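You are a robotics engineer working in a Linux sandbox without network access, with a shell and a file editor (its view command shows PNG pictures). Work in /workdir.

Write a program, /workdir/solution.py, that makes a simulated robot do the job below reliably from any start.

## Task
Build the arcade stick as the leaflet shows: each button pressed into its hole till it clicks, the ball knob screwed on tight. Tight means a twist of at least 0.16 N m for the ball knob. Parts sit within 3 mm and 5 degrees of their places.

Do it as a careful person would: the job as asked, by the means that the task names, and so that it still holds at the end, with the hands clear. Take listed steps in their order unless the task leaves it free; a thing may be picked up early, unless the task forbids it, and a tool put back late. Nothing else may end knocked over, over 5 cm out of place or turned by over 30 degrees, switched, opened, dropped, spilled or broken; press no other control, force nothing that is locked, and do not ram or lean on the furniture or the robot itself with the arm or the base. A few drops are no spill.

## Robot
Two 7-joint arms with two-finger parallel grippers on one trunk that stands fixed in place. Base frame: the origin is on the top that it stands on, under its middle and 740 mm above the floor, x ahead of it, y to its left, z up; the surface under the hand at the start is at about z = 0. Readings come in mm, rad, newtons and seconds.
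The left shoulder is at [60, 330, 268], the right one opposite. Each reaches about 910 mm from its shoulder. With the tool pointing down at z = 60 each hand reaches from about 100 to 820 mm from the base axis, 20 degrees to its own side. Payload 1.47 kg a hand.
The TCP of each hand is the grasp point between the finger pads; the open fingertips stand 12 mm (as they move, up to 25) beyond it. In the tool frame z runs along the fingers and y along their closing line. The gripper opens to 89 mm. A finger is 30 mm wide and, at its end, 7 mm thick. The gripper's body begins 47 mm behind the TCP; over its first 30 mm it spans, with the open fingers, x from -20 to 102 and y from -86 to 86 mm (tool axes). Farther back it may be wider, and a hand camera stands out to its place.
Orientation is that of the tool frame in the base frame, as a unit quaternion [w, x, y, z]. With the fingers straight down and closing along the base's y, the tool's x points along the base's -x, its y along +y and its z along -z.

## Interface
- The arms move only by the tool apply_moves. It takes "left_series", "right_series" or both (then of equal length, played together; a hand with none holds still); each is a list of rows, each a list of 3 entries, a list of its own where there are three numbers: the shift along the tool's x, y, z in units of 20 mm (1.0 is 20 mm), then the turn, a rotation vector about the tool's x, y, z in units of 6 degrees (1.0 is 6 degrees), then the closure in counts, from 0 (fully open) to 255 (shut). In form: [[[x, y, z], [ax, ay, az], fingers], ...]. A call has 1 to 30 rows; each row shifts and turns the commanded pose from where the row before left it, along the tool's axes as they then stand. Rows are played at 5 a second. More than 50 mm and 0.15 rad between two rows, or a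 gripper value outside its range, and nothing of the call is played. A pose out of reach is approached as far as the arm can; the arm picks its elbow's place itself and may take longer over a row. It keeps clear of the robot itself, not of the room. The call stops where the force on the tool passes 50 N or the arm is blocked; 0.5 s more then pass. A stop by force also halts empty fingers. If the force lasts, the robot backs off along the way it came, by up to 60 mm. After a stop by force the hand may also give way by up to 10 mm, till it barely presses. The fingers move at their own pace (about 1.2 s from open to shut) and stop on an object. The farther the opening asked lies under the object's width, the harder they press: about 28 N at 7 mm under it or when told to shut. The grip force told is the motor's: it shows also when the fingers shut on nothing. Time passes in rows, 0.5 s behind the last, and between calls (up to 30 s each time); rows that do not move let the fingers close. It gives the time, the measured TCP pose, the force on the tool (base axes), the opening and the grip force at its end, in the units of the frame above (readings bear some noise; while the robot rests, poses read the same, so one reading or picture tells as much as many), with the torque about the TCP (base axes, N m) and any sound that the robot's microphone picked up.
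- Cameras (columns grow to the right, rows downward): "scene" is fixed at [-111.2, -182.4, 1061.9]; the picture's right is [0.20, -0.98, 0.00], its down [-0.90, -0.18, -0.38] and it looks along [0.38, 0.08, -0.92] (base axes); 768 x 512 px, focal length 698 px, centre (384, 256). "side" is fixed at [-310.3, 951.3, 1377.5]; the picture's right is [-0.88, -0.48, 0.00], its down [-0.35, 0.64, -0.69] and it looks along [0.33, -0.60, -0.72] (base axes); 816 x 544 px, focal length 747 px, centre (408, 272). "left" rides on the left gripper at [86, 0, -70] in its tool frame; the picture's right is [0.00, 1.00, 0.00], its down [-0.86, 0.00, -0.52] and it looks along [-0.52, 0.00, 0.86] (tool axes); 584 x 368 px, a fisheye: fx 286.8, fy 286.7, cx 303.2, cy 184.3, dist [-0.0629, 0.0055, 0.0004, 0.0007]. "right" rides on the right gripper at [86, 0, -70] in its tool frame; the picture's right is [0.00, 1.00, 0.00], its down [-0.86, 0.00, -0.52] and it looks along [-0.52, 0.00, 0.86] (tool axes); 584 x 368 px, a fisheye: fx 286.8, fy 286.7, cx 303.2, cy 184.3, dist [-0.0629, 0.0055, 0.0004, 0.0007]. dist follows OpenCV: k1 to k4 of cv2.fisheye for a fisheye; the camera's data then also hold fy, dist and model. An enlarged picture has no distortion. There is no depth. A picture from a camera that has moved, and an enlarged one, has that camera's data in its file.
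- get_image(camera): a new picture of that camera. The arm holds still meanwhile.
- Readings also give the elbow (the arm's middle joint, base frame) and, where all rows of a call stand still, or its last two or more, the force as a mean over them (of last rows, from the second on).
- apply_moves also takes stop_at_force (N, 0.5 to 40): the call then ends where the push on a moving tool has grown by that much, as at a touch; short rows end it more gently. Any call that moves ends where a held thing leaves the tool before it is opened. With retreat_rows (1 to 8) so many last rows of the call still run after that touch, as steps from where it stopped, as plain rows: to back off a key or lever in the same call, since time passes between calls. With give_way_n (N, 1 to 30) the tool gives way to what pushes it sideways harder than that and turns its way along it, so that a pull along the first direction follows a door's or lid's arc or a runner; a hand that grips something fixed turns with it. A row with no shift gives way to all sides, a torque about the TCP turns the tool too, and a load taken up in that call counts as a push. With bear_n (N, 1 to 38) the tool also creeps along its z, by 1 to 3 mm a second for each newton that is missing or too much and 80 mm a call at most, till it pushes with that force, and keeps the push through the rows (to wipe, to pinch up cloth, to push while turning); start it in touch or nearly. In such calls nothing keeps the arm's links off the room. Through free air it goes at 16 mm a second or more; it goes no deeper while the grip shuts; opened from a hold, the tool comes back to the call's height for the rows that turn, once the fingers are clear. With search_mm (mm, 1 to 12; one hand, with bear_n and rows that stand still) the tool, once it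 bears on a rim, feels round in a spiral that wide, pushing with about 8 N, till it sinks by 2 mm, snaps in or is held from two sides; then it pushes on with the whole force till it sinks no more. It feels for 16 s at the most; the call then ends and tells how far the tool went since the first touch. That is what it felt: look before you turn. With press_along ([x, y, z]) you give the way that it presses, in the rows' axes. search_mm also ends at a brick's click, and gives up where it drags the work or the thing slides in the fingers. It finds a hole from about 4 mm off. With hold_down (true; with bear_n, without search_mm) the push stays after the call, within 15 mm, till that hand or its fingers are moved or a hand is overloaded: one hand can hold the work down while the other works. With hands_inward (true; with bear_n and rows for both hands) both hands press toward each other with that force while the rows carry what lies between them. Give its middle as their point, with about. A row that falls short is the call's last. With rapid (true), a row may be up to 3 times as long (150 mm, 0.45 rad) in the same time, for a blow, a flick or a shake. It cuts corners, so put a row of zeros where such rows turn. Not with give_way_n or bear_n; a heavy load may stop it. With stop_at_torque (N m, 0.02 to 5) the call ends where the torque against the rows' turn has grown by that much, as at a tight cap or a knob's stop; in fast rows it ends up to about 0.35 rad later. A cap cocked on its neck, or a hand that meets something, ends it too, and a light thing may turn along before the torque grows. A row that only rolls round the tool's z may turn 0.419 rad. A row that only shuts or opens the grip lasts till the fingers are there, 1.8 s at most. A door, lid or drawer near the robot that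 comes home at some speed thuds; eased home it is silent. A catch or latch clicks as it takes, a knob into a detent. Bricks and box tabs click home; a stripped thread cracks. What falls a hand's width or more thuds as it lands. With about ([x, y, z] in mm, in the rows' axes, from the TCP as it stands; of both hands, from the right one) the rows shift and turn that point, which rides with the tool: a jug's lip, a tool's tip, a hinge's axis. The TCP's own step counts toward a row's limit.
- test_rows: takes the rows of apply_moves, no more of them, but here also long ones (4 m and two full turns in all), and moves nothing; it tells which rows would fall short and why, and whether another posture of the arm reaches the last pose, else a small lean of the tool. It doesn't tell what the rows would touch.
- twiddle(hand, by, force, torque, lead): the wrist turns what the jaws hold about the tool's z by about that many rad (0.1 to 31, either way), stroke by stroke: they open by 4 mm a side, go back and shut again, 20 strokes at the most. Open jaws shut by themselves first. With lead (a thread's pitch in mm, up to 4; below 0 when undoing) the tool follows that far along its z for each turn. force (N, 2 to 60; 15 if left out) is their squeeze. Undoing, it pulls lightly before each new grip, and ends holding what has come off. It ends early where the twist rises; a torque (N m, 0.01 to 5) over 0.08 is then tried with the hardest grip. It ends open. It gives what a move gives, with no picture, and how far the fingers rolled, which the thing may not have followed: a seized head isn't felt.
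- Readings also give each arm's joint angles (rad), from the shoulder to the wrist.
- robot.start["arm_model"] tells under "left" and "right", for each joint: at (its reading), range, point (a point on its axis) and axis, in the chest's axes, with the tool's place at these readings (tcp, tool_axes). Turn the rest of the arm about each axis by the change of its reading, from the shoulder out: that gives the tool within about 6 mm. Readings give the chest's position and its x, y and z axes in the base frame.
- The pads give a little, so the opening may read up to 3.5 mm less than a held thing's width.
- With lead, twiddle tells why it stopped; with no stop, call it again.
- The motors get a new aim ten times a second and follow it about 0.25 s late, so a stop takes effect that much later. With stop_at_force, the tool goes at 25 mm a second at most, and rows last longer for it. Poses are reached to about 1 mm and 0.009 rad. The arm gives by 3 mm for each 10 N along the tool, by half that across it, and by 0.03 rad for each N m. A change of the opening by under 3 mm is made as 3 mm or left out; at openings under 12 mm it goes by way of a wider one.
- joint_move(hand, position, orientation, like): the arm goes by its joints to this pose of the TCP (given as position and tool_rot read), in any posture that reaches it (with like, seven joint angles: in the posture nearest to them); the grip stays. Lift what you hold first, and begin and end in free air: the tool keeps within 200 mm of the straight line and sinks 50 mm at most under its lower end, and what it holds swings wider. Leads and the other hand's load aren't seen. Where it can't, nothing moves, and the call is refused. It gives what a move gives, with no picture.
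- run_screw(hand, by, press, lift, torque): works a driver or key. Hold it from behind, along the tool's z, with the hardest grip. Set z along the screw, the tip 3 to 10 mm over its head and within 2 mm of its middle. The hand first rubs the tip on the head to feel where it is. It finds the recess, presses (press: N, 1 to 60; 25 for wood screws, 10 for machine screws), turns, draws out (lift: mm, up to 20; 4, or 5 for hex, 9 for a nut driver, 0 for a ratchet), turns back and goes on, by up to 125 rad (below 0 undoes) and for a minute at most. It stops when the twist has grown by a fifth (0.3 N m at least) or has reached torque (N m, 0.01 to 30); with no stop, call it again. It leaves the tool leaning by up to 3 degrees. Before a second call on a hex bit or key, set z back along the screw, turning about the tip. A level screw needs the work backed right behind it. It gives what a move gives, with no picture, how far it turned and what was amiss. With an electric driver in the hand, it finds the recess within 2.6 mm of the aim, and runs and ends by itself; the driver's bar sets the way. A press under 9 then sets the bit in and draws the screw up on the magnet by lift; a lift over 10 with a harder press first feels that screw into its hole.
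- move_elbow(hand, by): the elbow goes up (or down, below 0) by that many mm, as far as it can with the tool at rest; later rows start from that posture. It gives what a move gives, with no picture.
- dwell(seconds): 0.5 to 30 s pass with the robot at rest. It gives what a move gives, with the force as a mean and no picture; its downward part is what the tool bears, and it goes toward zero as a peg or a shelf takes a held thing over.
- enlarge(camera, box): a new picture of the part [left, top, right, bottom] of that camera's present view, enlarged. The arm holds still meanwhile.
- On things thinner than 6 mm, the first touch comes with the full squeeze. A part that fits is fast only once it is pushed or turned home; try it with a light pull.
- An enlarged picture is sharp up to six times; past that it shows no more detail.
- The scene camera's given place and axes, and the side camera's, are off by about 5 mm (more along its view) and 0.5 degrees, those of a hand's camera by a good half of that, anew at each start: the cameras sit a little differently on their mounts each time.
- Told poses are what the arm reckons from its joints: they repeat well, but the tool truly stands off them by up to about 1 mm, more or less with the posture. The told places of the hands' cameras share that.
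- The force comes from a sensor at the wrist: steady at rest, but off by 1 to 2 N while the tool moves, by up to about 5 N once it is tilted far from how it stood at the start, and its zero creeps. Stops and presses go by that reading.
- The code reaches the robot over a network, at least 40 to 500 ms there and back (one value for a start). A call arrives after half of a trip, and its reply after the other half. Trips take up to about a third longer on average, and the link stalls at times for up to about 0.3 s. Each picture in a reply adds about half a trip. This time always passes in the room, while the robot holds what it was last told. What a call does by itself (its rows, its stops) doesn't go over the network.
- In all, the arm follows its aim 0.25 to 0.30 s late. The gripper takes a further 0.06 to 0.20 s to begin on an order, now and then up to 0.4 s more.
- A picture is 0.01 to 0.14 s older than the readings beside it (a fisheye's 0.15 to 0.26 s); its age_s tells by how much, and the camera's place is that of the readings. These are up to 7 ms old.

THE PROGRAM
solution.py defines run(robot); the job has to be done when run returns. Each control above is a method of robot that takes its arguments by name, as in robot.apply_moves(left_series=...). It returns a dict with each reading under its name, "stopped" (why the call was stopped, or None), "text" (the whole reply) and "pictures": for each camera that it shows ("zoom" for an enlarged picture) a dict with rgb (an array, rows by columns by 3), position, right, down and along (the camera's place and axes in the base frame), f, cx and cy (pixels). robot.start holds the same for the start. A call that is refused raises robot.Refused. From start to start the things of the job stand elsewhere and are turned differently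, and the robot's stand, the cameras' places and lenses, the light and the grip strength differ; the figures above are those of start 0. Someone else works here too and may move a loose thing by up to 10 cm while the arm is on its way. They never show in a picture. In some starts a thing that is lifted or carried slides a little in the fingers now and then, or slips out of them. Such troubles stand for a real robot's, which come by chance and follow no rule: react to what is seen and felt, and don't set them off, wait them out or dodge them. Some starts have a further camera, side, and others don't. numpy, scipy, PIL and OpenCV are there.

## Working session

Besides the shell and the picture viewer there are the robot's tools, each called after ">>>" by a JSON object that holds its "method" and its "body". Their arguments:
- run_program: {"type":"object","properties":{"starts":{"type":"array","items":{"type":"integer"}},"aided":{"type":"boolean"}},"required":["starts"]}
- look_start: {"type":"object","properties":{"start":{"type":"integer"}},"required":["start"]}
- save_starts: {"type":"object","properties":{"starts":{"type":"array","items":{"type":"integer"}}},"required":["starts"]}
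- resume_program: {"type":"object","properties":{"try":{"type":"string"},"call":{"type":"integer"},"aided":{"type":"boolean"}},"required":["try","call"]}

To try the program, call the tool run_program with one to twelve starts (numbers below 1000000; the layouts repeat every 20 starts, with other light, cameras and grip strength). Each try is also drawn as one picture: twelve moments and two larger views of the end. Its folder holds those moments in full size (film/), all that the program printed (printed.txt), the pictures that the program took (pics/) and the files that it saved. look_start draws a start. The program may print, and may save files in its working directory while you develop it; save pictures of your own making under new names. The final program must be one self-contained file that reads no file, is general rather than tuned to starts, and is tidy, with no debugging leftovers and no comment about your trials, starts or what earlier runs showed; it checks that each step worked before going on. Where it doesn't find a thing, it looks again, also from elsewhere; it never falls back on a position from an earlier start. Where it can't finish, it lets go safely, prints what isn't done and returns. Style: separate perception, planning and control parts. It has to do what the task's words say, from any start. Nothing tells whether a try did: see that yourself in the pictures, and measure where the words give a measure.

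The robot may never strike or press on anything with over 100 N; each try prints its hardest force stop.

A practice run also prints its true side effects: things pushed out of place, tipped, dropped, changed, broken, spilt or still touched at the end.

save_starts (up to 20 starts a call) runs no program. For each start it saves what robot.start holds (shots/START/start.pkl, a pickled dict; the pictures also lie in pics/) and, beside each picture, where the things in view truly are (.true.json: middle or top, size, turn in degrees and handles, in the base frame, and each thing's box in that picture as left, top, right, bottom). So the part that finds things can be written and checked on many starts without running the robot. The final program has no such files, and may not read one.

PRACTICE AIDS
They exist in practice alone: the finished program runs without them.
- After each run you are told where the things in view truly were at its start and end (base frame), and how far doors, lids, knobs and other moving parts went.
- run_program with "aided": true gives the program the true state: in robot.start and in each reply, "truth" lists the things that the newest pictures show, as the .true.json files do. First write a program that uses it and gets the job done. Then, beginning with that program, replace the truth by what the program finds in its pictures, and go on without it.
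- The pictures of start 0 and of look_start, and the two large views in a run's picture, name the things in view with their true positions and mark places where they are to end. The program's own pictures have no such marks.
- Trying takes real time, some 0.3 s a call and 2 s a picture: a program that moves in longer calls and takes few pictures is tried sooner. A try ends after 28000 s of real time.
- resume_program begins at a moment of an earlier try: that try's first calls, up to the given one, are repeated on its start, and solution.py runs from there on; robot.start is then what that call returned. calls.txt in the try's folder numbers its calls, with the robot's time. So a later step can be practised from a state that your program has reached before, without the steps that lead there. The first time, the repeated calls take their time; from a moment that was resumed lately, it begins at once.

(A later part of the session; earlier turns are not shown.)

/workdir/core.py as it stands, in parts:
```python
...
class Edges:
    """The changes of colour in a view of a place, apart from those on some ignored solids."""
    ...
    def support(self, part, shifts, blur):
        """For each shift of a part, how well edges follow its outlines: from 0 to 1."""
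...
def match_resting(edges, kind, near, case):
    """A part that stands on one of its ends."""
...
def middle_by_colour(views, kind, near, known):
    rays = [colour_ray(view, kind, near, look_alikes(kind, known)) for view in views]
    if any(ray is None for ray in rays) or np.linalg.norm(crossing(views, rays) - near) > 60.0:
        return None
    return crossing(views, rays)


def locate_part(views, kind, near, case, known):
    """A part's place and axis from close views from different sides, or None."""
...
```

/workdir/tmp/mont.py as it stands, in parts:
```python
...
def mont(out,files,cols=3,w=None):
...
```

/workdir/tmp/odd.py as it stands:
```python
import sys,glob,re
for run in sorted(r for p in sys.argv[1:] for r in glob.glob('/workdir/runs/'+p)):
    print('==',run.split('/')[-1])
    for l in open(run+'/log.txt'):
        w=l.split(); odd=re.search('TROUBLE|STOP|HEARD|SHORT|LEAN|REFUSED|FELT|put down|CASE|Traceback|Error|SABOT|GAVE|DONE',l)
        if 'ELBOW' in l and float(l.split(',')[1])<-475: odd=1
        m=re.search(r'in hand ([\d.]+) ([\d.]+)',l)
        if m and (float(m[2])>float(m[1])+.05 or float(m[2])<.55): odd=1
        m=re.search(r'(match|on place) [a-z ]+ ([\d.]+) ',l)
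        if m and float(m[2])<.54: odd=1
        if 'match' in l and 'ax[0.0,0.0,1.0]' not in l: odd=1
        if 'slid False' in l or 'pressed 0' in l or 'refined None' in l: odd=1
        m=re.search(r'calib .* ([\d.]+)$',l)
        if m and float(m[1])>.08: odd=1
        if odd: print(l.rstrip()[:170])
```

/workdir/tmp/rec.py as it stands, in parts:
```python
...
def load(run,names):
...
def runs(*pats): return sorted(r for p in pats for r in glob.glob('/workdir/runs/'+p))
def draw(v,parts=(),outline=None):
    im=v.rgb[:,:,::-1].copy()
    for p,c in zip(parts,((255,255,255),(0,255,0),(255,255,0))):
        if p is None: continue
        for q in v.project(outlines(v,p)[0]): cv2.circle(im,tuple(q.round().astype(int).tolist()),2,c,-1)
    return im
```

>>> {"method": "run_program", "body": {"starts": [95,65,68,72,73,74,76,77,78,80,81,82]}}

```text
start 95: the program ran to its end; ended at 1178 s after 627 calls; force stops 0; side effects: none; picture: runs/045_start95/film.png
truly, at the start (base frame, mm): shaft sleeve middle [337.0, 396.0, 33.0], turned -90.0 degrees; dust washer middle [337.0, 332.0, 29.0], turned -90.0 degrees; green arcade button middle [215.0, 391.0, 20.0], turned -90.0 degrees; red arcade button middle [215.0, 329.0, 20.0], turned -90.0 degrees; yellow arcade button middle [273.0, 391.0, 20.0], turned -90.0 degrees; blue arcade button middle [273.0, 329.0, 20.0], turned -90.0 degrees; yellow arcade button middle [223.0, -101.0, 20.0], turned -91.0 degrees; blue arcade button middle [230.0, -271.0, 16.0], turned -22.0 degrees; red arcade button middle [281.0, -102.0, 20.0], turned -91.0 degrees; green arcade button middle [290.0, -251.0, 16.0], turned -158.0 degrees; ball knob middle [345.0, -134.0, 37.0], turned -91.0 degrees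; arcade stick leaflet middle [581.0, -141.0, 133.0], turned -94.0 degrees; yellow jack plug middle [217.0, 712.0, 7.0], turned -96.0 degrees; red jack plug middle [217.0, 738.0, 7.0], turned -95.0 degrees; yellow jack plug middle [217.0, 668.0, 7.0], turned -114.0 degrees; green jack plug middle [217.0, 642.0, 7.0], turned -111.0 degrees
truly, at the end (base frame, mm): shaft sleeve middle [282.0, 198.0, 65.0], turned -90.0 degrees; dust washer middle [283.0, 198.0, 53.0], turned -90.0 degrees; green arcade button middle [311.0, 34.0, 44.0], turned 180.0 degrees; red arcade button middle [297.0, 110.0, 44.0], turned -149.0 degrees; yellow arcade button middle [272.0, 73.0, 44.0], turned -41.0 degrees; blue arcade button middle [265.0, -5.0, 44.0], turned -102.0 degrees; yellow arcade button middle [311.0, 73.0, 44.0], turned -92.0 degrees; blue arcade button middle [304.0, -5.0, 44.0], turned 11.0 degrees; red arcade button middle [258.0, 110.0, 44.0], turned -43.0 degrees; green arcade button middle [272.0, 34.0, 44.0], turned -143.0 degrees; ball knob middle [282.0, 198.0, 97.0], turned -89.0 degrees; sleeve holder middle [277.0, 360.0, 16.0], turned -90.0 degrees; blue lead middle [344.0, -495.0, 3.0]; blue jack plug middle [217.0, -473.0, 7.0], turned 94.0 degrees; blue jack plug middle [217.0, -517.0, 7.0], turned -94.0 degrees; green lead middle [344.0, 620.0, 3.0]
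The arcade stick is built.

start 65: the program ran to its end; ended at 1172 s after 625 calls; force stops 0; side effects: none; picture: runs/045_start65/film.png
truly, at the start (base frame, mm): shaft sleeve middle [337.0, 296.0, 33.0], turned -90.0 degrees; dust washer middle [337.0, 232.0, 29.0], turned -90.0 degrees; green arcade button middle [215.0, 291.0, 20.0], turned -90.0 degrees; red arcade button middle [215.0, 229.0, 20.0], turned -90.0 degrees; yellow arcade button middle [273.0, 291.0, 20.0], turned -90.0 degrees; blue arcade button middle [273.0, 229.0, 20.0], turned -90.0 degrees; yellow arcade button middle [232.0, -202.0, 20.0], turned -89.0 degrees; blue arcade button middle [256.0, -353.0, 16.0], turned 155.0 degrees; red arcade button middle [290.0, -201.0, 20.0], turned -89.0 degrees; green arcade button middle [291.0, -263.0, 20.0], turned -89.0 degrees; ball knob middle [355.0, -231.0, 37.0], turned -89.0 degrees; arcade stick leaflet middle [556.0, -211.0, 133.0], turned -101.0 degrees; teal t-shirt middle [530.0, 134.0, 46.0], its own corners (two of the hem, then the upper outer ends) [[629.0, 91.0, 2.0], [597.0, 110.0, 2.0], [627.0, 173.0, 31.0], [626.0, 160.0, 4.0]], the middle of its top edge [472.0, 155.0, 79.0], 13% lying open; ball holder middle [295.0, -232.0, 14.0], turned -89.0 degrees; sleeve holder middle [277.0, 260.0, 16.0], turned -90.0 degrees; arcade stick case middle [282.0, 10.0, 45.0], turned -90.0 degrees
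truly, at the end (base frame, mm): shaft sleeve middle [282.0, 98.0, 65.0], turned -90.0 degrees; dust washer middle [282.0, 98.0, 53.0], turned -90.0 degrees; green arcade button middle [311.0, -66.0, 44.0], turned -122.0 degrees; red arcade button middle [297.0, 10.0, 44.0], turned -135.0 degrees; yellow arcade button middle [272.0, -27.0, 44.0], turned -90.0 degrees; blue arcade button middle [265.0, -105.0, 44.0], turned -90.0 degrees; yellow arcade button middle [311.0, -27.0, 44.0], turned -89.0 degrees; blue arcade button middle [304.0, -105.0, 44.0], turned -159.0 degrees; red arcade button middle [258.0, 10.0, 44.0], turned -46.0 degrees; green arcade button middle [272.0, -66.0, 44.0], turned -88.0 degrees; ball knob middle [281.0, 98.0, 97.0], turned -89.0 degrees; green jack plug middle [217.0, 498.0, 7.0], turned -101.0 degrees; green lead middle [344.0, 520.0, 3.0]; sleeve holder middle [276.0, 260.0, 16.0], turned -90.0 degrees; green jack plug middle [217.0, 542.0, 7.0], turned -111.0 degrees; ball holder middle [294.0, -232.0, 14.0], turned -89.0 degrees
The arcade stick is built.

start 68: the program ran to its end; ended at 1051 s after 625 calls; force stops 0; side effects: none; picture: runs/045_start68/film.png
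truly, at the start (base frame, mm): shaft sleeve middle [337.0, 296.0, 33.0], turned -90.0 degrees; dust washer middle [337.0, 232.0, 29.0], turned -90.0 degrees; green arcade button middle [215.0, 291.0, 20.0], turned -90.0 degrees; red arcade button middle [215.0, 229.0, 20.0], turned -90.0 degrees; yellow arcade button middle [273.0, 291.0, 20.0], turned -90.0 degrees; blue arcade button middle [262.0, 355.0, 16.0], turned 174.0 degrees; yellow arcade button middle [219.0, -202.0, 20.0], turned -94.0 degrees; blue arcade button middle [215.0, -264.0, 20.0], turned -94.0 degrees; red arcade button middle [277.0, -207.0, 20.0], turned -94.0 degrees; green arcade button middle [224.0, -356.0, 16.0], turned 29.0 degrees; ball knob middle [339.0, -242.0, 37.0], turned -94.0 degrees; arcade stick leaflet middle [552.0, -216.0, 133.0], turned -94.0 degrees; ball holder middle [279.0, -238.0, 14.0], turned -94.0 degrees; sleeve holder middle [277.0, 260.0, 16.0], turned -90.0 degrees; arcade stick case middle [282.0, 10.0, 45.0], turned -90.0 degrees; teal t-shirt middle [530.0, 134.0, 46.0], its own corners (two of the hem, then the upper outer ends) [[629.0, 91.0, 2.0], [597.0, 110.0, 2.0], [627.0, 173.0, 31.0], [626.0, 160.0, 4.0]], the middle of its top edge [472.0, 155.0, 79.0], 13% lying open
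truly, at the end (base frame, mm): shaft sleeve middle [282.0, 98.0, 65.0], turned -90.0 degrees; dust washer middle [282.0, 98.0, 53.0], turned -90.0 degrees; green arcade button middle [311.0, -66.0, 44.0], turned -122.0 degrees; red arcade button middle [297.0, 10.0, 44.0], turned -122.0 degrees; yellow arcade button middle [272.0, -27.0, 44.0], turned -90.0 degrees; blue arcade button middle [265.0, -105.0, 44.0], turned 80.0 degrees; yellow arcade button middle [311.0, -27.0, 44.0], turned -82.0 degrees; blue arcade button middle [304.0, -105.0, 44.0], turned -49.0 degrees; red arcade button middle [258.0, 10.0, 44.0], turned -48.0 degrees; green arcade button middle [272.0, -66.0, 44.0], turned 100.0 degrees; ball knob middle [282.0, 98.0, 97.0], turned -94.0 degrees; green lead middle [344.0, 520.0, 3.0]; sleeve holder middle [277.0, 260.0, 16.0], turned -90.0 degrees; ball holder middle [279.0, -238.0, 14.0], turned -94.0 degrees; blue jack plug middle [217.0, -573.0, 7.0], turned 94.0 degrees; yellow lead middle [344.0, 590.0, 3.0]
The arcade stick is built.

start 72: the program ran to its end; ended at 1150 s after 604 calls; force stops 0; side effects: none; picture: runs/045_start72/film.png
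truly, at the start (base frame, mm): shaft sleeve middle [337.0, 290.0, 33.0], turned -90.0 degrees; dust washer middle [338.0, 226.0, 29.0], turned -90.0 degrees; green arcade button middle [215.0, 284.0, 20.0], turned -90.0 degrees; red arcade button middle [216.0, 222.0, 20.0], turned -90.0 degrees; yellow arcade button middle [273.0, 284.0, 20.0], turned -90.0 degrees; blue arcade button middle [274.0, 222.0, 20.0], turned -90.0 degrees; yellow arcade button middle [215.0, -209.0, 20.0], turned -90.0 degrees; blue arcade button middle [307.0, -335.0, 16.0], turned 15.0 degrees; red arcade button middle [273.0, -209.0, 20.0], turned -90.0 degrees; green arcade button middle [273.0, -271.0, 20.0], turned -90.0 degrees; ball knob middle [337.0, -240.0, 37.0], turned -90.0 degrees; teal t-shirt middle [530.0, 134.0, 46.0], its own corners (two of the hem, then the upper outer ends) [[629.0, 91.0, 2.0], [597.0, 110.0, 2.0], [627.0, 173.0, 31.0], [626.0, 160.0, 4.0]], the middle of its top edge [472.0, 155.0, 79.0], 13% lying open; sleeve holder middle [277.0, 253.0, 16.0], turned -90.0 degrees; arcade stick leaflet middle [570.0, -201.0, 133.0], turned -83.0 degrees; arcade stick case middle [282.0, 10.0, 45.0], turned -90.0 degrees; ball holder middle [277.0, -240.0, 14.0], turned -90.0 degrees
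truly, at the end (base frame, mm): shaft sleeve middle [282.0, 98.0, 65.0], turned -90.0 degrees; dust washer middle [283.0, 98.0, 53.0], turned -90.0 degrees; green arcade button middle [311.0, -66.0, 44.0], turned -151.0 degrees; red arcade button middle [297.0, 10.0, 44.0], turned -135.0 degrees; yellow arcade button middle [272.0, -27.0, 44.0], turned -81.0 degrees; blue arcade button middle [265.0, -105.0, 44.0], turned -80.0 degrees; yellow arcade button middle [311.0, -27.0, 44.0], turned -90.0 degrees; blue arcade button middle [304.0, -105.0, 44.0], turned 11.0 degrees; red arcade button middle [258.0, 10.0, 44.0], turned -45.0 degrees; green arcade button middle [272.0, -66.0, 44.0], turned -90.0 degrees; ball knob middle [282.0, 98.0, 97.0], turned 77.0 degrees; green jack plug middle [217.0, 498.0, 7.0], turned -101.0 degrees; green lead middle [344.0, 520.0, 3.0]; sleeve holder middle [277.0, 253.0, 16.0], turned -90.0 degrees; green jack plug middle [217.0, 542.0, 7.0], turned -111.0 degrees; ball holder middle [277.0, -240.0, 14.0], turned -90.0 degrees
The arcade stick is built.

start 73: the program ran to its end; ended at 1137 s after 621 calls; force stops 0; side effects: none; picture: runs/045_start73/film.png
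truly, at the start (base frame, mm): shaft sleeve middle [337.0, 296.0, 33.0], turned -90.0 degrees; dust washer middle [337.0, 232.0, 29.0], turned -90.0 degrees; green arcade button middle [215.0, 291.0, 20.0], turned -90.0 degrees; red arcade button middle [215.0, 229.0, 20.0], turned -90.0 degrees; yellow arcade button middle [273.0, 291.0, 20.0], turned -90.0 degrees; blue arcade button middle [273.0, 229.0, 20.0], turned -90.0 degrees; yellow arcade button middle [231.0, -360.0, 16.0], turned -172.0 degrees; blue arcade button middle [299.0, -344.0, 16.0], turned 71.0 degrees; red arcade button middle [286.0, -206.0, 20.0], turned -88.0 degrees; green arcade button middle [288.0, -268.0, 20.0], turned -88.0 degrees; ball knob middle [351.0, -236.0, 37.0], turned -88.0 degrees; arcade stick leaflet middle [542.0, -223.0, 133.0], turned -95.0 degrees; sleeve holder middle [277.0, 260.0, 16.0], turned -90.0 degrees; ball holder middle [291.0, -237.0, 14.0], turned -88.0 degrees; teal t-shirt middle [530.0, 134.0, 46.0], its own corners (two of the hem, then the upper outer ends) [[629.0, 91.0, 2.0], [597.0, 110.0, 2.0], [627.0, 173.0, 31.0], [626.0, 160.0, 4.0]], the middle of its top edge [472.0, 155.0, 79.0], 13% lying open; arcade stick case middle [282.0, 10.0, 45.0], turned -90.0 degrees
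truly, at the end (base frame, mm): shaft sleeve middle [281.0, 98.0, 65.0], turned -81.0 degrees; dust washer middle [281.0, 98.0, 53.0], turned -91.0 degrees; green arcade button middle [311.0, -66.0, 44.0], turned -125.0 degrees; red arcade button middle [297.0, 10.0, 44.0], turned -135.0 degrees; yellow arcade button middle [272.0, -27.0, 44.0], turned -90.0 degrees; blue arcade button middle [265.0, -105.0, 44.0], turned -89.0 degrees; yellow arcade button middle [311.0, -27.0, 44.0], turned -124.0 degrees; blue arcade button middle [304.0, -105.0, 44.0], turned 70.0 degrees; red arcade button middle [258.0, 10.0, 44.0], turned -87.0 degrees; green arcade button middle [272.0, -66.0, 44.0], turned -88.0 degrees; ball knob middle [282.0, 98.0, 97.0], turned -87.0 degrees; green jack plug middle [217.0, 498.0, 7.0], turned -101.0 degrees; green lead middle [344.0, 520.0, 3.0]; sleeve holder middle [275.0, 260.0, 16.0], turned -90.0 degrees; green jack plug middle [217.0, 542.0, 7.0], turned -111.0 degrees; ball holder middle [289.0, -238.0, 14.0], turned -89.0 degrees
The arcade stick is built.

start 74: the program ran to its end; ended at 1059 s after 616 calls; force stops 0; side effects: none; picture: runs/045_start74/film.png
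truly, at the start (base frame, mm): shaft sleeve middle [337.0, 296.0, 33.0], turned -90.0 degrees; dust washer middle [337.0, 232.0, 29.0], turned -90.0 degrees; green arcade button middle [215.0, 291.0, 20.0], turned -90.0 degrees; red arcade button middle [215.0, 229.0, 20.0], turned -90.0 degrees; yellow arcade button middle [273.0, 291.0, 20.0], turned -90.0 degrees; blue arcade button middle [273.0, 229.0, 20.0], turned -90.0 degrees; yellow arcade button middle [215.0, -209.0, 20.0], turned -90.0 degrees; blue arcade button middle [280.0, -367.0, 16.0], turned -83.0 degrees; red arcade button middle [273.0, -209.0, 20.0], turned -90.0 degrees; green arcade button middle [273.0, -271.0, 20.0], turned -90.0 degrees; ball knob middle [337.0, -240.0, 37.0], turned -90.0 degrees; arcade stick leaflet middle [556.0, -243.0, 133.0], turned -94.0 degrees; arcade stick case middle [282.0, 10.0, 45.0], turned -90.0 degrees; teal t-shirt middle [530.0, 134.0, 46.0], its own corners (two of the hem, then the upper outer ends) [[629.0, 91.0, 2.0], [597.0, 110.0, 2.0], [627.0, 173.0, 31.0], [626.0, 160.0, 4.0]], the middle of its top edge [472.0, 155.0, 79.0], 13% lying open; ball holder middle [277.0, -240.0, 14.0], turned -90.0 degrees; sleeve holder middle [277.0, 260.0, 16.0], turned -90.0 degrees
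truly, at the end (base frame, mm): shaft sleeve middle [282.0, 98.0, 65.0], turned -90.0 degrees; dust washer middle [282.0, 98.0, 53.0], turned -90.0 degrees; green arcade button middle [311.0, -66.0, 44.0], turned -118.0 degrees; red arcade button middle [297.0, 10.0, 44.0], turned -134.0 degrees; yellow arcade button middle [272.0, -27.0, 44.0], turned -102.0 degrees; blue arcade button middle [265.0, -105.0, 44.0], turned -90.0 degrees; yellow arcade button middle [311.0, -27.0, 44.0], turned -90.0 degrees; blue arcade button middle [304.0, -105.0, 44.0], turned -81.0 degrees; red arcade button middle [258.0, 10.0, 44.0], turned -45.0 degrees; green arcade button middle [272.0, -66.0, 44.0], turned -90.0 degrees; ball knob middle [282.0, 98.0, 97.0], turned -90.0 degrees; green jack plug middle [217.0, 498.0, 7.0], turned -101.0 degrees; green lead middle [344.0, 520.0, 3.0]; sleeve holder middle [276.0, 260.0, 16.0], turned -90.0 degrees; green jack plug middle [217.0, 542.0, 7.0], turned -111.0 degrees; ball holder middle [276.0, -240.0, 14.0], turned -90.0 degrees
The arcade stick is built.

start 76: the program ran to its end; ended at 1173 s after 624 calls; force stops 0; side effects: none; picture: runs/045_start76/film.png
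truly, at the start (base frame, mm): shaft sleeve middle [339.0, 288.0, 33.0], turned -87.0 degrees; dust washer middle [342.0, 224.0, 29.0], turned -87.0 degrees; green arcade button middle [217.0, 276.0, 20.0], turned -87.0 degrees; red arcade button middle [221.0, 214.0, 20.0], turned -87.0 degrees; yellow arcade button middle [275.0, 279.0, 20.0], turned -87.0 degrees; blue arcade button middle [246.0, 349.0, 16.0], turned 166.0 degrees; yellow arcade button middle [282.0, -373.0, 16.0], turned 149.0 degrees; blue arcade button middle [215.0, -271.0, 20.0], turned -90.0 degrees; red arcade button middle [273.0, -209.0, 20.0], turned -90.0 degrees; green arcade button middle [273.0, -271.0, 20.0], turned -90.0 degrees; ball knob middle [337.0, -240.0, 37.0], turned -90.0 degrees; arcade stick leaflet middle [552.0, -234.0, 133.0], turned -84.0 degrees; teal t-shirt middle [530.0, 134.0, 46.0], its own corners (two of the hem, then the upper outer ends) [[629.0, 91.0, 2.0], [597.0, 110.0, 2.0], [627.0, 173.0, 31.0], [626.0, 160.0, 4.0]], the middle of its top edge [472.0, 155.0, 79.0], 13% lying open; ball holder middle [277.0, -240.0, 14.0], turned -90.0 degrees; sleeve holder middle [281.0, 249.0, 16.0], turned -87.0 degrees; arcade stick case middle [282.0, 10.0, 45.0], turned -90.0 degrees
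truly, at the end (base frame, mm): shaft sleeve middle [282.0, 98.0, 65.0], turned -92.0 degrees; dust washer middle [282.0, 97.0, 53.0], turned -90.0 degrees; green arcade button middle [311.0, -66.0, 44.0], turned -130.0 degrees; red arcade button middle [297.0, 10.0, 44.0], turned -85.0 degrees; yellow arcade button middle [272.0, -27.0, 44.0], turned -84.0 degrees; blue arcade button middle [265.0, -105.0, 44.0], turned 79.0 degrees; yellow arcade button middle [311.0, -27.0, 44.0], turned 154.0 degrees; blue arcade button middle [304.0, -105.0, 44.0], turned -45.0 degrees; red arcade button middle [258.0, 10.0, 44.0], turned -90.0 degrees; green arcade button middle [272.0, -66.0, 44.0], turned -90.0 degrees; ball knob middle [282.0, 98.0, 97.0], turned -90.0 degrees; green jack plug middle [217.0, 498.0, 7.0], turned -101.0 degrees; green lead middle [344.0, 520.0, 3.0]; green jack plug middle [217.0, 542.0, 7.0], turned -111.0 degrees; sleeve holder middle [281.0, 249.0, 16.0], turned -87.0 degrees; ball holder middle [277.0, -240.0, 14.0], turned -90.0 degrees
The arcade stick is built.

start 77: the program ran to its end; ended at 1294 s after 614 calls; force stops 0; side effects: none; picture: runs/045_start77/film.png
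truly, at the start (base frame, mm): shaft sleeve middle [337.0, 346.0, 33.0], turned -90.0 degrees; dust washer middle [337.0, 282.0, 29.0], turned -90.0 degrees; green arcade button middle [215.0, 341.0, 20.0], turned -90.0 degrees; red arcade button middle [215.0, 279.0, 20.0], turned -90.0 degrees; yellow arcade button middle [273.0, 341.0, 20.0], turned -90.0 degrees; blue arcade button middle [273.0, 279.0, 20.0], turned -90.0 degrees; yellow arcade button middle [215.0, -159.0, 20.0], turned -90.0 degrees; blue arcade button middle [279.0, -318.0, 16.0], turned -130.0 degrees; red arcade button middle [273.0, -159.0, 20.0], turned -90.0 degrees; green arcade button middle [273.0, -221.0, 20.0], turned -90.0 degrees; ball knob middle [337.0, -190.0, 37.0], turned -90.0 degrees; arcade stick leaflet middle [513.0, -180.0, 133.0], turned -87.0 degrees; arcade stick case middle [282.0, 60.0, 45.0], turned -90.0 degrees; teal t-shirt middle [530.0, 184.0, 46.0], its own corners (two of the hem, then the upper outer ends) [[629.0, 141.0, 2.0], [597.0, 160.0, 2.0], [627.0, 223.0, 31.0], [626.0, 210.0, 4.0]], the middle of its top edge [472.0, 205.0, 79.0], 13% lying open; ball holder middle [277.0, -190.0, 14.0], turned -90.0 degrees; sleeve holder middle [277.0, 310.0, 16.0], turned -90.0 degrees
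truly, at the end (base frame, mm): shaft sleeve middle [282.0, 148.0, 65.0], turned -90.0 degrees; dust washer middle [282.0, 148.0, 53.0], turned -90.0 degrees; green arcade button middle [311.0, -16.0, 44.0], turned -151.0 degrees; red arcade button middle [297.0, 60.0, 44.0], turned -153.0 degrees; yellow arcade button middle [272.0, 23.0, 44.0], turned -135.0 degrees; blue arcade button middle [265.0, -55.0, 44.0], turned -81.0 degrees; yellow arcade button middle [311.0, 23.0, 44.0], turned -90.0 degrees; blue arcade button middle [304.0, -55.0, 44.0], turned -98.0 degrees; red arcade button middle [258.0, 60.0, 44.0], turned -45.0 degrees; green arcade button middle [272.0, -16.0, 44.0], turned -81.0 degrees; ball knob middle [282.0, 148.0, 97.0], turned -89.0 degrees; sleeve holder middle [276.0, 310.0, 16.0], turned -90.0 degrees; blue jack plug middle [217.0, -523.0, 7.0], turned 94.0 degrees; blue lead middle [344.0, -545.0, 3.0]; green jack plug middle [217.0, 548.0, 7.0], turned -101.0 degrees; green lead middle [344.0, 570.0, 3.0]
The arcade stick is built.

start 78: the program ran to its end; ended at 1056 s after 615 calls; force stops 0; side effects: none; picture: runs/045_start78/film.png
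truly, at the start (base frame, mm): shaft sleeve middle [340.0, 300.0, 33.0], turned -88.0 degrees; dust washer middle [342.0, 236.0, 29.0], turned -88.0 degrees; green arcade button middle [218.0, 291.0, 20.0], turned -88.0 degrees; red arcade button middle [220.0, 229.0, 20.0], turned -88.0 degrees; yellow arcade button middle [276.0, 293.0, 20.0], turned -88.0 degrees; blue arcade button middle [278.0, 231.0, 20.0], turned -88.0 degrees; yellow arcade button middle [219.0, -203.0, 20.0], turned -90.0 degrees; blue arcade button middle [230.0, -362.0, 16.0], turned 106.0 degrees; red arcade button middle [277.0, -203.0, 20.0], turned -90.0 degrees; green arcade button middle [316.0, -373.0, 16.0], turned 74.0 degrees; ball knob middle [341.0, -234.0, 37.0], turned -90.0 degrees; teal t-shirt middle [530.0, 134.0, 46.0], its own corners (two of the hem, then the upper outer ends) [[629.0, 91.0, 2.0], [597.0, 110.0, 2.0], [627.0, 173.0, 31.0], [626.0, 160.0, 4.0]], the middle of its top edge [472.0, 155.0, 79.0], 13% lying open; arcade stick leaflet middle [541.0, -283.0, 133.0], turned -94.0 degrees; sleeve holder middle [281.0, 262.0, 16.0], turned -88.0 degrees; arcade stick case middle [282.0, 10.0, 45.0], turned -90.0 degrees; ball holder middle [281.0, -234.0, 14.0], turned -90.0 degrees
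truly, at the end (base frame, mm): shaft sleeve middle [282.0, 98.0, 65.0], turned -90.0 degrees; dust washer middle [283.0, 97.0, 53.0], turned -90.0 degrees; green arcade button middle [311.0, -66.0, 44.0], turned -145.0 degrees; red arcade button middle [297.0, 10.0, 44.0], turned -135.0 degrees; yellow arcade button middle [272.0, -27.0, 44.0], turned -42.0 degrees; blue arcade button middle [265.0, -105.0, 44.0], turned -80.0 degrees; yellow arcade button middle [311.0, -27.0, 44.0], turned -76.0 degrees; blue arcade button middle [304.0, -105.0, 44.0], turned 169.0 degrees; red arcade button middle [258.0, 10.0, 44.0], turned -44.0 degrees; green arcade button middle [272.0, -66.0, 44.0], turned 75.0 degrees; ball knob middle [282.0, 98.0, 97.0], turned -89.0 degrees; green jack plug middle [217.0, 498.0, 7.0], turned -101.0 degrees; green lead middle [344.0, 520.0, 3.0]; sleeve holder middle [281.0, 262.0, 16.0], turned -88.0 degrees; green jack plug middle [217.0, 542.0, 7.0], turned -111.0 degrees; ball holder middle [281.0, -234.0, 14.0], turned -90.0 degrees
The arcade stick is built.

start 80: the program ran to its end; ended at 1181 s after 627 calls; force stops 0; side effects: none; picture: runs/045_start80/film.png
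truly, at the start (base frame, mm): shaft sleeve middle [337.0, 196.0, 33.0], turned -90.0 degrees; dust washer middle [337.0, 132.0, 29.0], turned -90.0 degrees; green arcade button middle [215.0, 191.0, 20.0], turned -90.0 degrees; red arcade button middle [215.0, 129.0, 20.0], turned -90.0 degrees; yellow arcade button middle [238.0, 247.0, 16.0], turned -34.0 degrees; blue arcade button middle [273.0, 129.0, 20.0], turned -90.0 degrees; yellow arcade button middle [215.0, -309.0, 20.0], turned -90.0 degrees; blue arcade button middle [284.0, -464.0, 16.0], turned 23.0 degrees; red arcade button middle [273.0, -309.0, 20.0], turned -90.0 degrees; green arcade button middle [226.0, -421.0, 16.0], turned 84.0 degrees; ball knob middle [337.0, -340.0, 37.0], turned -90.0 degrees; arcade stick leaflet middle [517.0, -357.0, 133.0], turned -91.0 degrees; ball holder middle [277.0, -340.0, 14.0], turned -90.0 degrees; arcade stick case middle [282.0, -90.0, 45.0], turned -90.0 degrees; sleeve holder middle [277.0, 160.0, 16.0], turned -90.0 degrees; teal t-shirt middle [530.0, 34.0, 46.0], its own corners (two of the hem, then the upper outer ends) [[629.0, -9.0, 2.0], [597.0, 10.0, 2.0], [627.0, 73.0, 31.0], [626.0, 60.0, 4.0]], the middle of its top edge [472.0, 55.0, 79.0], 13% lying open
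truly, at the end (base frame, mm): shaft sleeve middle [282.0, -2.0, 65.0], turned -90.0 degrees; dust washer middle [282.0, -2.0, 53.0], turned -90.0 degrees; green arcade button middle [311.0, -166.0, 44.0], turned -90.0 degrees; red arcade button middle [297.0, -90.0, 44.0], turned -90.0 degrees; yellow arcade button middle [272.0, -127.0, 44.0], turned -33.0 degrees; blue arcade button middle [265.0, -205.0, 44.0], turned -90.0 degrees; yellow arcade button middle [311.0, -127.0, 44.0], turned -45.0 degrees; blue arcade button middle [304.0, -205.0, 44.0], turned 26.0 degrees; red arcade button middle [258.0, -90.0, 44.0], turned -44.0 degrees; green arcade button middle [272.0, -166.0, 44.0], turned -141.0 degrees; ball knob middle [282.0, -2.0, 97.0], turned -90.0 degrees; green lead middle [344.0, 420.0, 3.0]; ball holder middle [277.0, -340.0, 14.0], turned -90.0 degrees; green jack plug middle [217.0, 398.0, 7.0], turned -101.0 degrees; arcade stick leaflet middle [517.0, -357.0, 133.0], turned -91.0 degrees; red lead middle [344.0, 560.0, 3.0]
The arcade stick is built.

start 81: the program ran to its end; ended at 1333 s after 672 calls; force stops 0; side effects: none; picture: runs/045_start81/film.png
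truly, at the start (base frame, mm): shaft sleeve middle [337.0, 346.0, 33.0], turned -90.0 degrees; dust washer middle [337.0, 282.0, 29.0], turned -90.0 degrees; green arcade button middle [215.0, 341.0, 20.0], turned -90.0 degrees; red arcade button middle [215.0, 279.0, 20.0], turned -90.0 degrees; yellow arcade button middle [281.0, 401.0, 16.0], turned 130.0 degrees; blue arcade button middle [273.0, 279.0, 20.0], turned -90.0 degrees; yellow arcade button middle [213.0, -147.0, 20.0], turned -94.0 degrees; blue arcade button middle [208.0, -209.0, 20.0], turned -94.0 degrees; red arcade button middle [309.0, -296.0, 16.0], turned -23.0 degrees; green arcade button middle [238.0, -302.0, 16.0], turned 27.0 degrees; ball knob middle [332.0, -187.0, 37.0], turned -94.0 degrees; sleeve holder middle [277.0, 310.0, 16.0], turned -90.0 degrees; teal t-shirt middle [530.0, 184.0, 46.0], its own corners (two of the hem, then the upper outer ends) [[629.0, 141.0, 2.0], [597.0, 160.0, 2.0], [627.0, 223.0, 31.0], [626.0, 210.0, 4.0]], the middle of its top edge [472.0, 205.0, 79.0], 13% lying open; arcade stick leaflet middle [577.0, -193.0, 133.0], turned -84.0 degrees; arcade stick case middle [282.0, 60.0, 45.0], turned -90.0 degrees; ball holder middle [272.0, -183.0, 14.0], turned -94.0 degrees
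truly, at the end (base frame, mm): shaft sleeve middle [282.0, 148.0, 65.0], turned -89.0 degrees; dust washer middle [281.0, 149.0, 53.0], turned -90.0 degrees; green arcade button middle [311.0, -16.0, 44.0], turned -150.0 degrees; red arcade button middle [297.0, 60.0, 44.0], turned -146.0 degrees; yellow arcade button middle [272.0, 23.0, 44.0], turned 57.0 degrees; blue arcade button middle [265.0, -55.0, 44.0], turned -90.0 degrees; yellow arcade button middle [311.0, 23.0, 44.0], turned -97.0 degrees; blue arcade button middle [304.0, -55.0, 44.0], turned -79.0 degrees; red arcade button middle [258.0, 60.0, 44.0], turned -27.0 degrees; green arcade button middle [272.0, -16.0, 44.0], turned 59.0 degrees; ball knob middle [282.0, 148.0, 97.0], turned -92.0 degrees; sleeve holder middle [276.0, 310.0, 16.0], turned -90.0 degrees; blue jack plug middle [217.0, -523.0, 7.0], turned 94.0 degrees; blue lead middle [344.0, -545.0, 3.0]; green jack plug middle [217.0, 548.0, 7.0], turned -101.0 degrees; green lead middle [344.0, 570.0, 3.0]
The arcade stick is built.

start 82: the program ran to its end; ended at 1300 s after 632 calls; force stops 0; side effects: none; picture: runs/045_start82/film.png
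truly, at the start (base frame, mm): shaft sleeve middle [338.0, 281.0, 33.0], turned -90.0 degrees; dust washer middle [338.0, 217.0, 29.0], turned -90.0 degrees; green arcade button middle [216.0, 276.0, 20.0], turned -90.0 degrees; red arcade button middle [216.0, 214.0, 20.0], turned -90.0 degrees; yellow arcade button middle [267.0, 354.0, 16.0], turned 114.0 degrees; blue arcade button middle [275.0, 276.0, 20.0], turned 142.0 degrees; yellow arcade button middle [215.0, -209.0, 20.0], turned -90.0 degrees; blue arcade button middle [215.0, -271.0, 20.0], turned -90.0 degrees; red arcade button middle [273.0, -209.0, 20.0], turned -90.0 degrees; green arcade button middle [254.0, -360.0, 16.0], turned -58.0 degrees; ball knob middle [337.0, -240.0, 37.0], turned -90.0 degrees; arcade stick case middle [282.0, 10.0, 45.0], turned -90.0 degrees; arcade stick leaflet middle [527.0, -292.0, 133.0], turned -97.0 degrees; teal t-shirt middle [530.0, 134.0, 46.0], its own corners (two of the hem, then the upper outer ends) [[629.0, 91.0, 2.0], [597.0, 110.0, 2.0], [627.0, 173.0, 31.0], [626.0, 160.0, 4.0]], the middle of its top edge [472.0, 155.0, 79.0], 13% lying open; sleeve holder middle [278.0, 245.0, 16.0], turned -90.0 degrees; ball holder middle [277.0, -240.0, 14.0], turned -90.0 degrees
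truly, at the end (base frame, mm): shaft sleeve middle [282.0, 98.0, 65.0], turned -90.0 degrees; dust washer middle [282.0, 98.0, 53.0], turned -90.0 degrees; green arcade button middle [311.0, -66.0, 44.0], turned -152.0 degrees; red arcade button middle [297.0, 10.0, 44.0], turned -91.0 degrees; yellow arcade button middle [272.0, -27.0, 44.0], turned 67.0 degrees; blue arcade button middle [265.0, -105.0, 44.0], turned 141.0 degrees; yellow arcade button middle [311.0, -27.0, 44.0], turned -86.0 degrees; blue arcade button middle [304.0, -105.0, 44.0], turned -45.0 degrees; red arcade button middle [258.0, 10.0, 44.0], turned -44.0 degrees; green arcade button middle [272.0, -66.0, 44.0], turned -10.0 degrees; ball knob middle [282.0, 98.0, 97.0], turned -89.0 degrees; green jack plug middle [217.0, 498.0, 7.0], turned -101.0 degrees; green lead middle [344.0, 520.0, 3.0]; green jack plug middle [217.0, 542.0, 7.0], turned -111.0 degrees; arcade stick leaflet middle [527.0, -292.0, 133.0], turned -97.0 degrees; sleeve holder middle [277.0, 245.0, 16.0], turned -90.0 degrees
The arcade stick is built.
```

```bash
cd /workdir; python3 tmp/odd.py '045_*' | grep -v DONE
```

```text
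== 045_start65
#318 493s match green button 0.49 green button@[214.98,291.25,4.0]ax[0.0,0.0,1.0]
== 045_start68
#535 753s match dust washer 0.52 dust washer@[337.71,232.95,28.0]ax[0.0,0.0,1.0]
== 045_start72
== 045_start73
#304 468s match green button 0.53 green button@[213.5,290.75,4.0]ax[0.0,0.0,1.0]
== 045_start74
#309 438s match green button 0.53 green button@[214.62,292.38,4.0]ax[0.0,0.0,1.0]
#539 774s in hand 0.59 0.74 [0.3,0.25,-3.1]
== 045_start76
#317 498s match green button 0.49 green button@[217.1,275.84,4.0]ax[0.0,0.0,1.0]
== 045_start77
== 045_start78
== 045_start80
#69 104s in hand 0.63 0.7 [0.5,-0.25,1.8]
== 045_start81
#170 289s TROUBLE the fingers missed the yellow button
#183 308s on place yellow button 0.29 [2.4,-2.4,-1.55]
== 045_start82
== 045_start95
```

```bash
cd /workdir; for k in "green button" "red button" "yellow button" "blue button" "shaft sleeve" "dust washer" "ball knob"; do echo "$k: $(grep -h " match $k" runs/0{21,24,33,41,45}_*/log.txt | awk '{print $6}' | sort -n | head -14 | tr '\n' ' ')"; done; grep -h " on place" runs/0{33,41,45}_*/log.txt | awk '{print $7}' | sort -n | head -14 | tr '\n' ' '; ls runs/045_start65/pics | awk -F_ '$1>=309 && $1<=319' | grep png; cat tmp/mont.py
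```

```text
green button: 0.49 0.49 0.49 0.52 0.53 0.53 0.53 0.53 0.53 0.54 0.54 0.54 0.54 0.54 
red button: 0.59 0.59 0.59 0.59 0.6 0.6 0.6 0.6 0.6 0.6 0.6 0.6 0.61 0.61 
yellow button: 0.57 0.58 0.59 0.59 0.61 0.61 0.62 0.63 0.64 0.64 0.64 0.64 0.64 0.64 
blue button: 0.56 0.56 0.57 0.57 0.57 0.57 0.58 0.58 0.58 0.58 0.58 0.58 0.58 0.59 
shaft sleeve: 0.66 0.67 0.67 0.68 0.69 0.69 0.69 0.69 0.69 0.7 0.71 0.71 0.71 0.71 
dust washer: 0.47 0.51 0.51 0.52 0.52 0.53 0.53 0.54 0.54 0.55 0.55 0.55 0.55 0.55 
ball knob: 0.5 0.7 0.7 0.71 0.71 0.71 0.72 0.72 0.73 0.73 0.73 0.73 0.73 0.73 
0.04 0.16 0.27 0.29 0.31 0.57 0.58 0.58 0.59 0.6 0.6 0.6 0.6 0.6 318_zoom.png
319_zoom.png
import sys,cv2,numpy as np
def mont(out,files,cols=3,w=None):
    ims=[cv2.imread(f) if isinstance(f,str) else f for f in files]
    if w: ims=[cv2.resize(i,(w,int(i.shape[0]*w/i.shape[1])),interpolation=cv2.INTER_AREA if w<i.shape[1] else cv2.INTER_CUBIC) for i in ims]
    H=max(i.shape[0] for i in ims); W=max(i.shape[1] for i in ims)
    rows=(len(ims)+cols-1)//cols
    M=np.zeros((rows*H,cols*W,3),np.uint8)
    for k,i in enumerate(ims):
        M[k//cols*H:k//cols*H+i.shape[0],k%cols*W:k%cols*W+i.shape[1]]=i
    cv2.imwrite(out,M)
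if __name__=='__main__':
    mont(sys.argv[1],sys.argv[4:],int(sys.argv[2]),int(sys.argv[3]) or None)
```

```bash
cd /workdir && ls runs/045_start65/pics | grep png | awk -F_ '$1+0>=300 && $1+0<=322' | tr '\n' ' '; echo; ls runs/045_start76/pics | grep png | awk -F_ '$1+0>=305 && $1+0<=320'| tr '\n' ' '; echo;  ls runs/041_start67/pics | grep png | awk -F_ '$1+0>=318 && $1+0<=333'| tr '\n' ' '; ls runs/045_start65/pics | wc -l; cat tmp/rec.py
```

```text
301_zoom.png 318_zoom.png 319_zoom.png 
317_zoom.png 318_zoom.png 
331_zoom.png 332_zoom.png 208
import sys,pickle,glob,hashlib,os; sys.path[:0]=['/workdir/tmp','/workdir']
from core import *
from mont import mont
KINDS={k.name:k for k in (*BUTTONS.values(),SLEEVE,WASHER,BALL)}
def load(run,names):
    run='/workdir/runs/'+os.path.basename(run); idx=run+'/idx.pkl'
    if not os.path.exists(run+'/rec.pkl'): return
    rd=lambda f:np.ascontiguousarray(cv2.imread(f)[:,:,::-1])
    if not os.path.exists(idx): pickle.dump({hashlib.md5(rd(f)).hexdigest():f for f in glob.glob(run+'/pics/*.png')},open(idx,'wb'))
    files=pickle.load(open(idx,'rb'))
    def un(x):
        if isinstance(x,tuple):
            if x[0]=='View':
                v=View.__new__(View); v.__dict__.update(x[1]); v.rgb=rd(files[x[2]]); v.file=files[x[2]]; return v
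            if x[0]=='Kind': return KINDS[x[1]]
            if x[0]=='Part': return Part(KINDS[x[1]],x[2],x[3])
            if x[0]=='Step': return STEPS[x[1]]
            if x[0]=='Pose': return Pose(x[1],x[2])
            if x[0]=='Case': return Case(x[1],x[2])
        return [un(y) for y in x] if isinstance(x,list) else x
    for r in pickle.load(open(run+'/rec.pkl','rb')):
        if r['f'] in names:
            try: a=un(r['args'])
            except KeyError: continue
            yield dict(r,args=a,run=os.path.basename(run))
def runs(*pats): return sorted(r for p in pats for r in glob.glob('/workdir/runs/'+p))
def draw(v,parts=(),outline=None):
    im=v.rgb[:,:,::-1].copy()
    for p,c in zip(parts,((255,255,255),(0,255,0),(255,255,0))):
        if p is None: continue
        for q in v.project(outlines(v,p)[0]): cv2.circle(im,tuple(q.round().astype(int).tolist()),2,c,-1)
    return im
```

```bash
cd /workdir && cat > tmp/v20.py <<'P'
from rec import *
ims=[]
for run,n in (('045_start65',318),('045_start76',317),('041_start67',330)):
    for r in load(run,['locate_part']):
        if r['n']==n:
            p=locate_part(*r['args'])
            for v in r['args'][0]:
                print(run,v.origin.round(),round(float(Edges(v,p.middle).support(p,np.zeros((1,3)),0.2)[0]),2))
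                ims.append(draw(v,[p]))
mont('/workdir/tmp/m1.png',ims[0::2]+ims[1::2],3,380)
P
cd tmp && python3 v20.py
```

```text
045_start65 [320. 202. 213.] 0.34
045_start65 [236. 202. 213.] 0.56
045_start76 [316. 184. 214.] 0.47
045_start76 [231. 184. 214.] 0.5
041_start67 [300. 104. 215.] 0.43
041_start67 [215. 104. 215.] 0.5
```

View /workdir/tmp/m1.png

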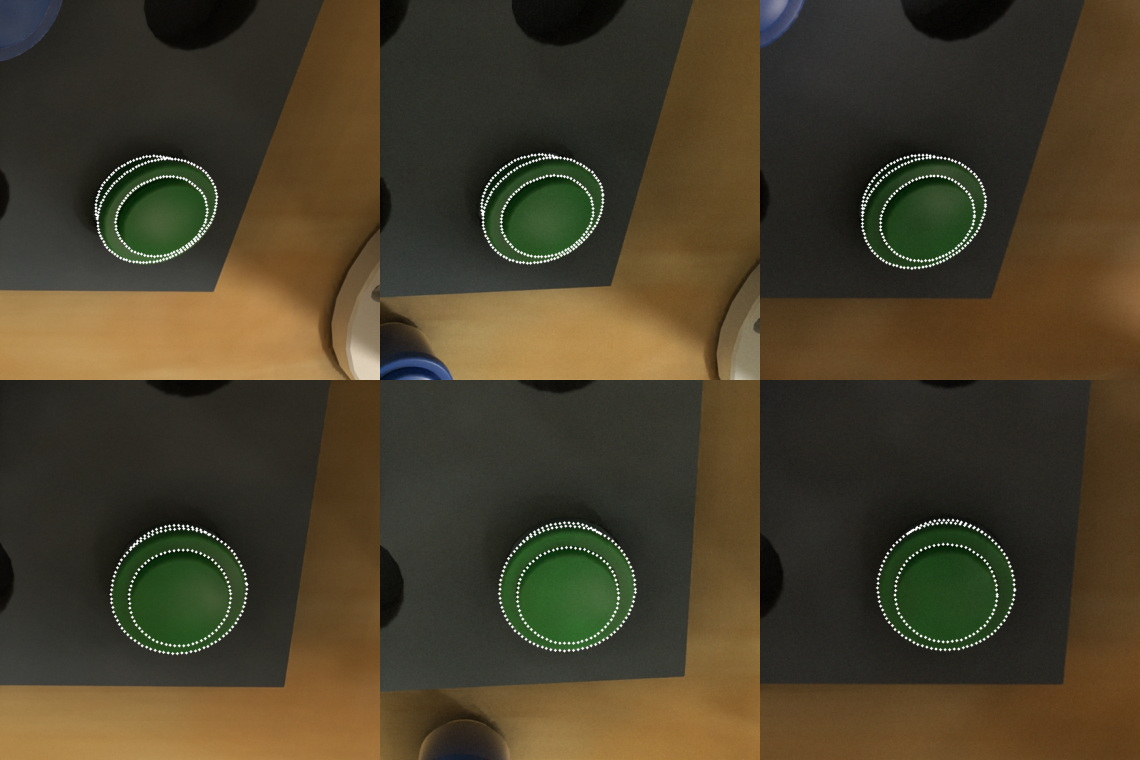

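```bash
cd /workdir && cat > tmp/v21.py <<'P'
from rec import *
import copy,re,core
out=[]
for run in runs('033_*','041_*','045_*'):
    log=open(run+'/log.txt').read()
    for name in ('green button','dust washer'):
        ms=[(float(m[2]),int(m[1])) for m in re.finditer(r'#(\d+) \S+ match '+name+r' ([\d.]+)',log)]
        s,n=min(ms)
        out.append((name,s,os.path.basename(run),n))
for name in ('green button','dust washer'):
    o=sorted(x for x in out if x[0]==name)
    for _,s,run,n in o[:4]+o[len(o)//2:len(o)//2+1]+o[-2:]:
        r=[r for r in load(run,['locate_part']) if r['n']==n][0]
        vs=r['args'][0]; near=r['args'][2]
        res=[]
        for gain in (1,.75,.55):
            ws=[copy.copy(v) for v in vs]
            for w in ws: w.rgb=(w.rgb*gain).astype(np.uint8)
            res.append(round(match_resting([Edges(w,near) for w in ws],r['args'][1],near if name[0]=='d' else middle_by_colour(ws,r['args'][1],near,[]),r['args'][3]).support,2))
        print(name,s,run,'median grey',[int(np.median(v.rgb.mean(axis=2))) for v in vs],res,flush=True)
P
cd tmp && timeout 550 python3 v21.py
```

```text
green button 0.49 041_start67 median grey [48, 39] [0.49, 0.47, 0.44]
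green button 0.49 045_start65 median grey [60, 45] [0.49, 0.47, 0.45]
green button 0.49 045_start76 median grey [53, 54] [0.49, 0.47, 0.45]
green button 0.52 041_start79 median grey [47, 36] [0.52, 0.49, 0.46]
green button 0.55 045_start80 median grey [61, 46] [0.55, 0.53, 0.5]
green button 0.62 045_start95 median grey [88, 88] [0.63, 0.6, 0.59]
green button 0.63 041_start61 median grey [68, 74] [0.63, 0.61, 0.58]
dust washer 0.52 045_start68 median grey [43, 43] [0.52, 0.49, 0.46]
dust washer 0.53 041_start67 median grey [49, 45] [0.53, 0.5, 0.46]
dust washer 0.54 033_start49 median grey [57, 51] [0.54, 0.52, 0.48]
dust washer 0.55 033_start53 median grey [54, 54] [0.55, 0.53, 0.5]
dust washer 0.6 033_start47 median grey [66, 61] [0.6, 0.58, 0.54]
dust washer 0.67 045_start95 median grey [85, 75] [0.67, 0.64, 0.62]
dust washer 0.69 041_start75 median grey [53, 58] [0.69, 0.67, 0.63]
```

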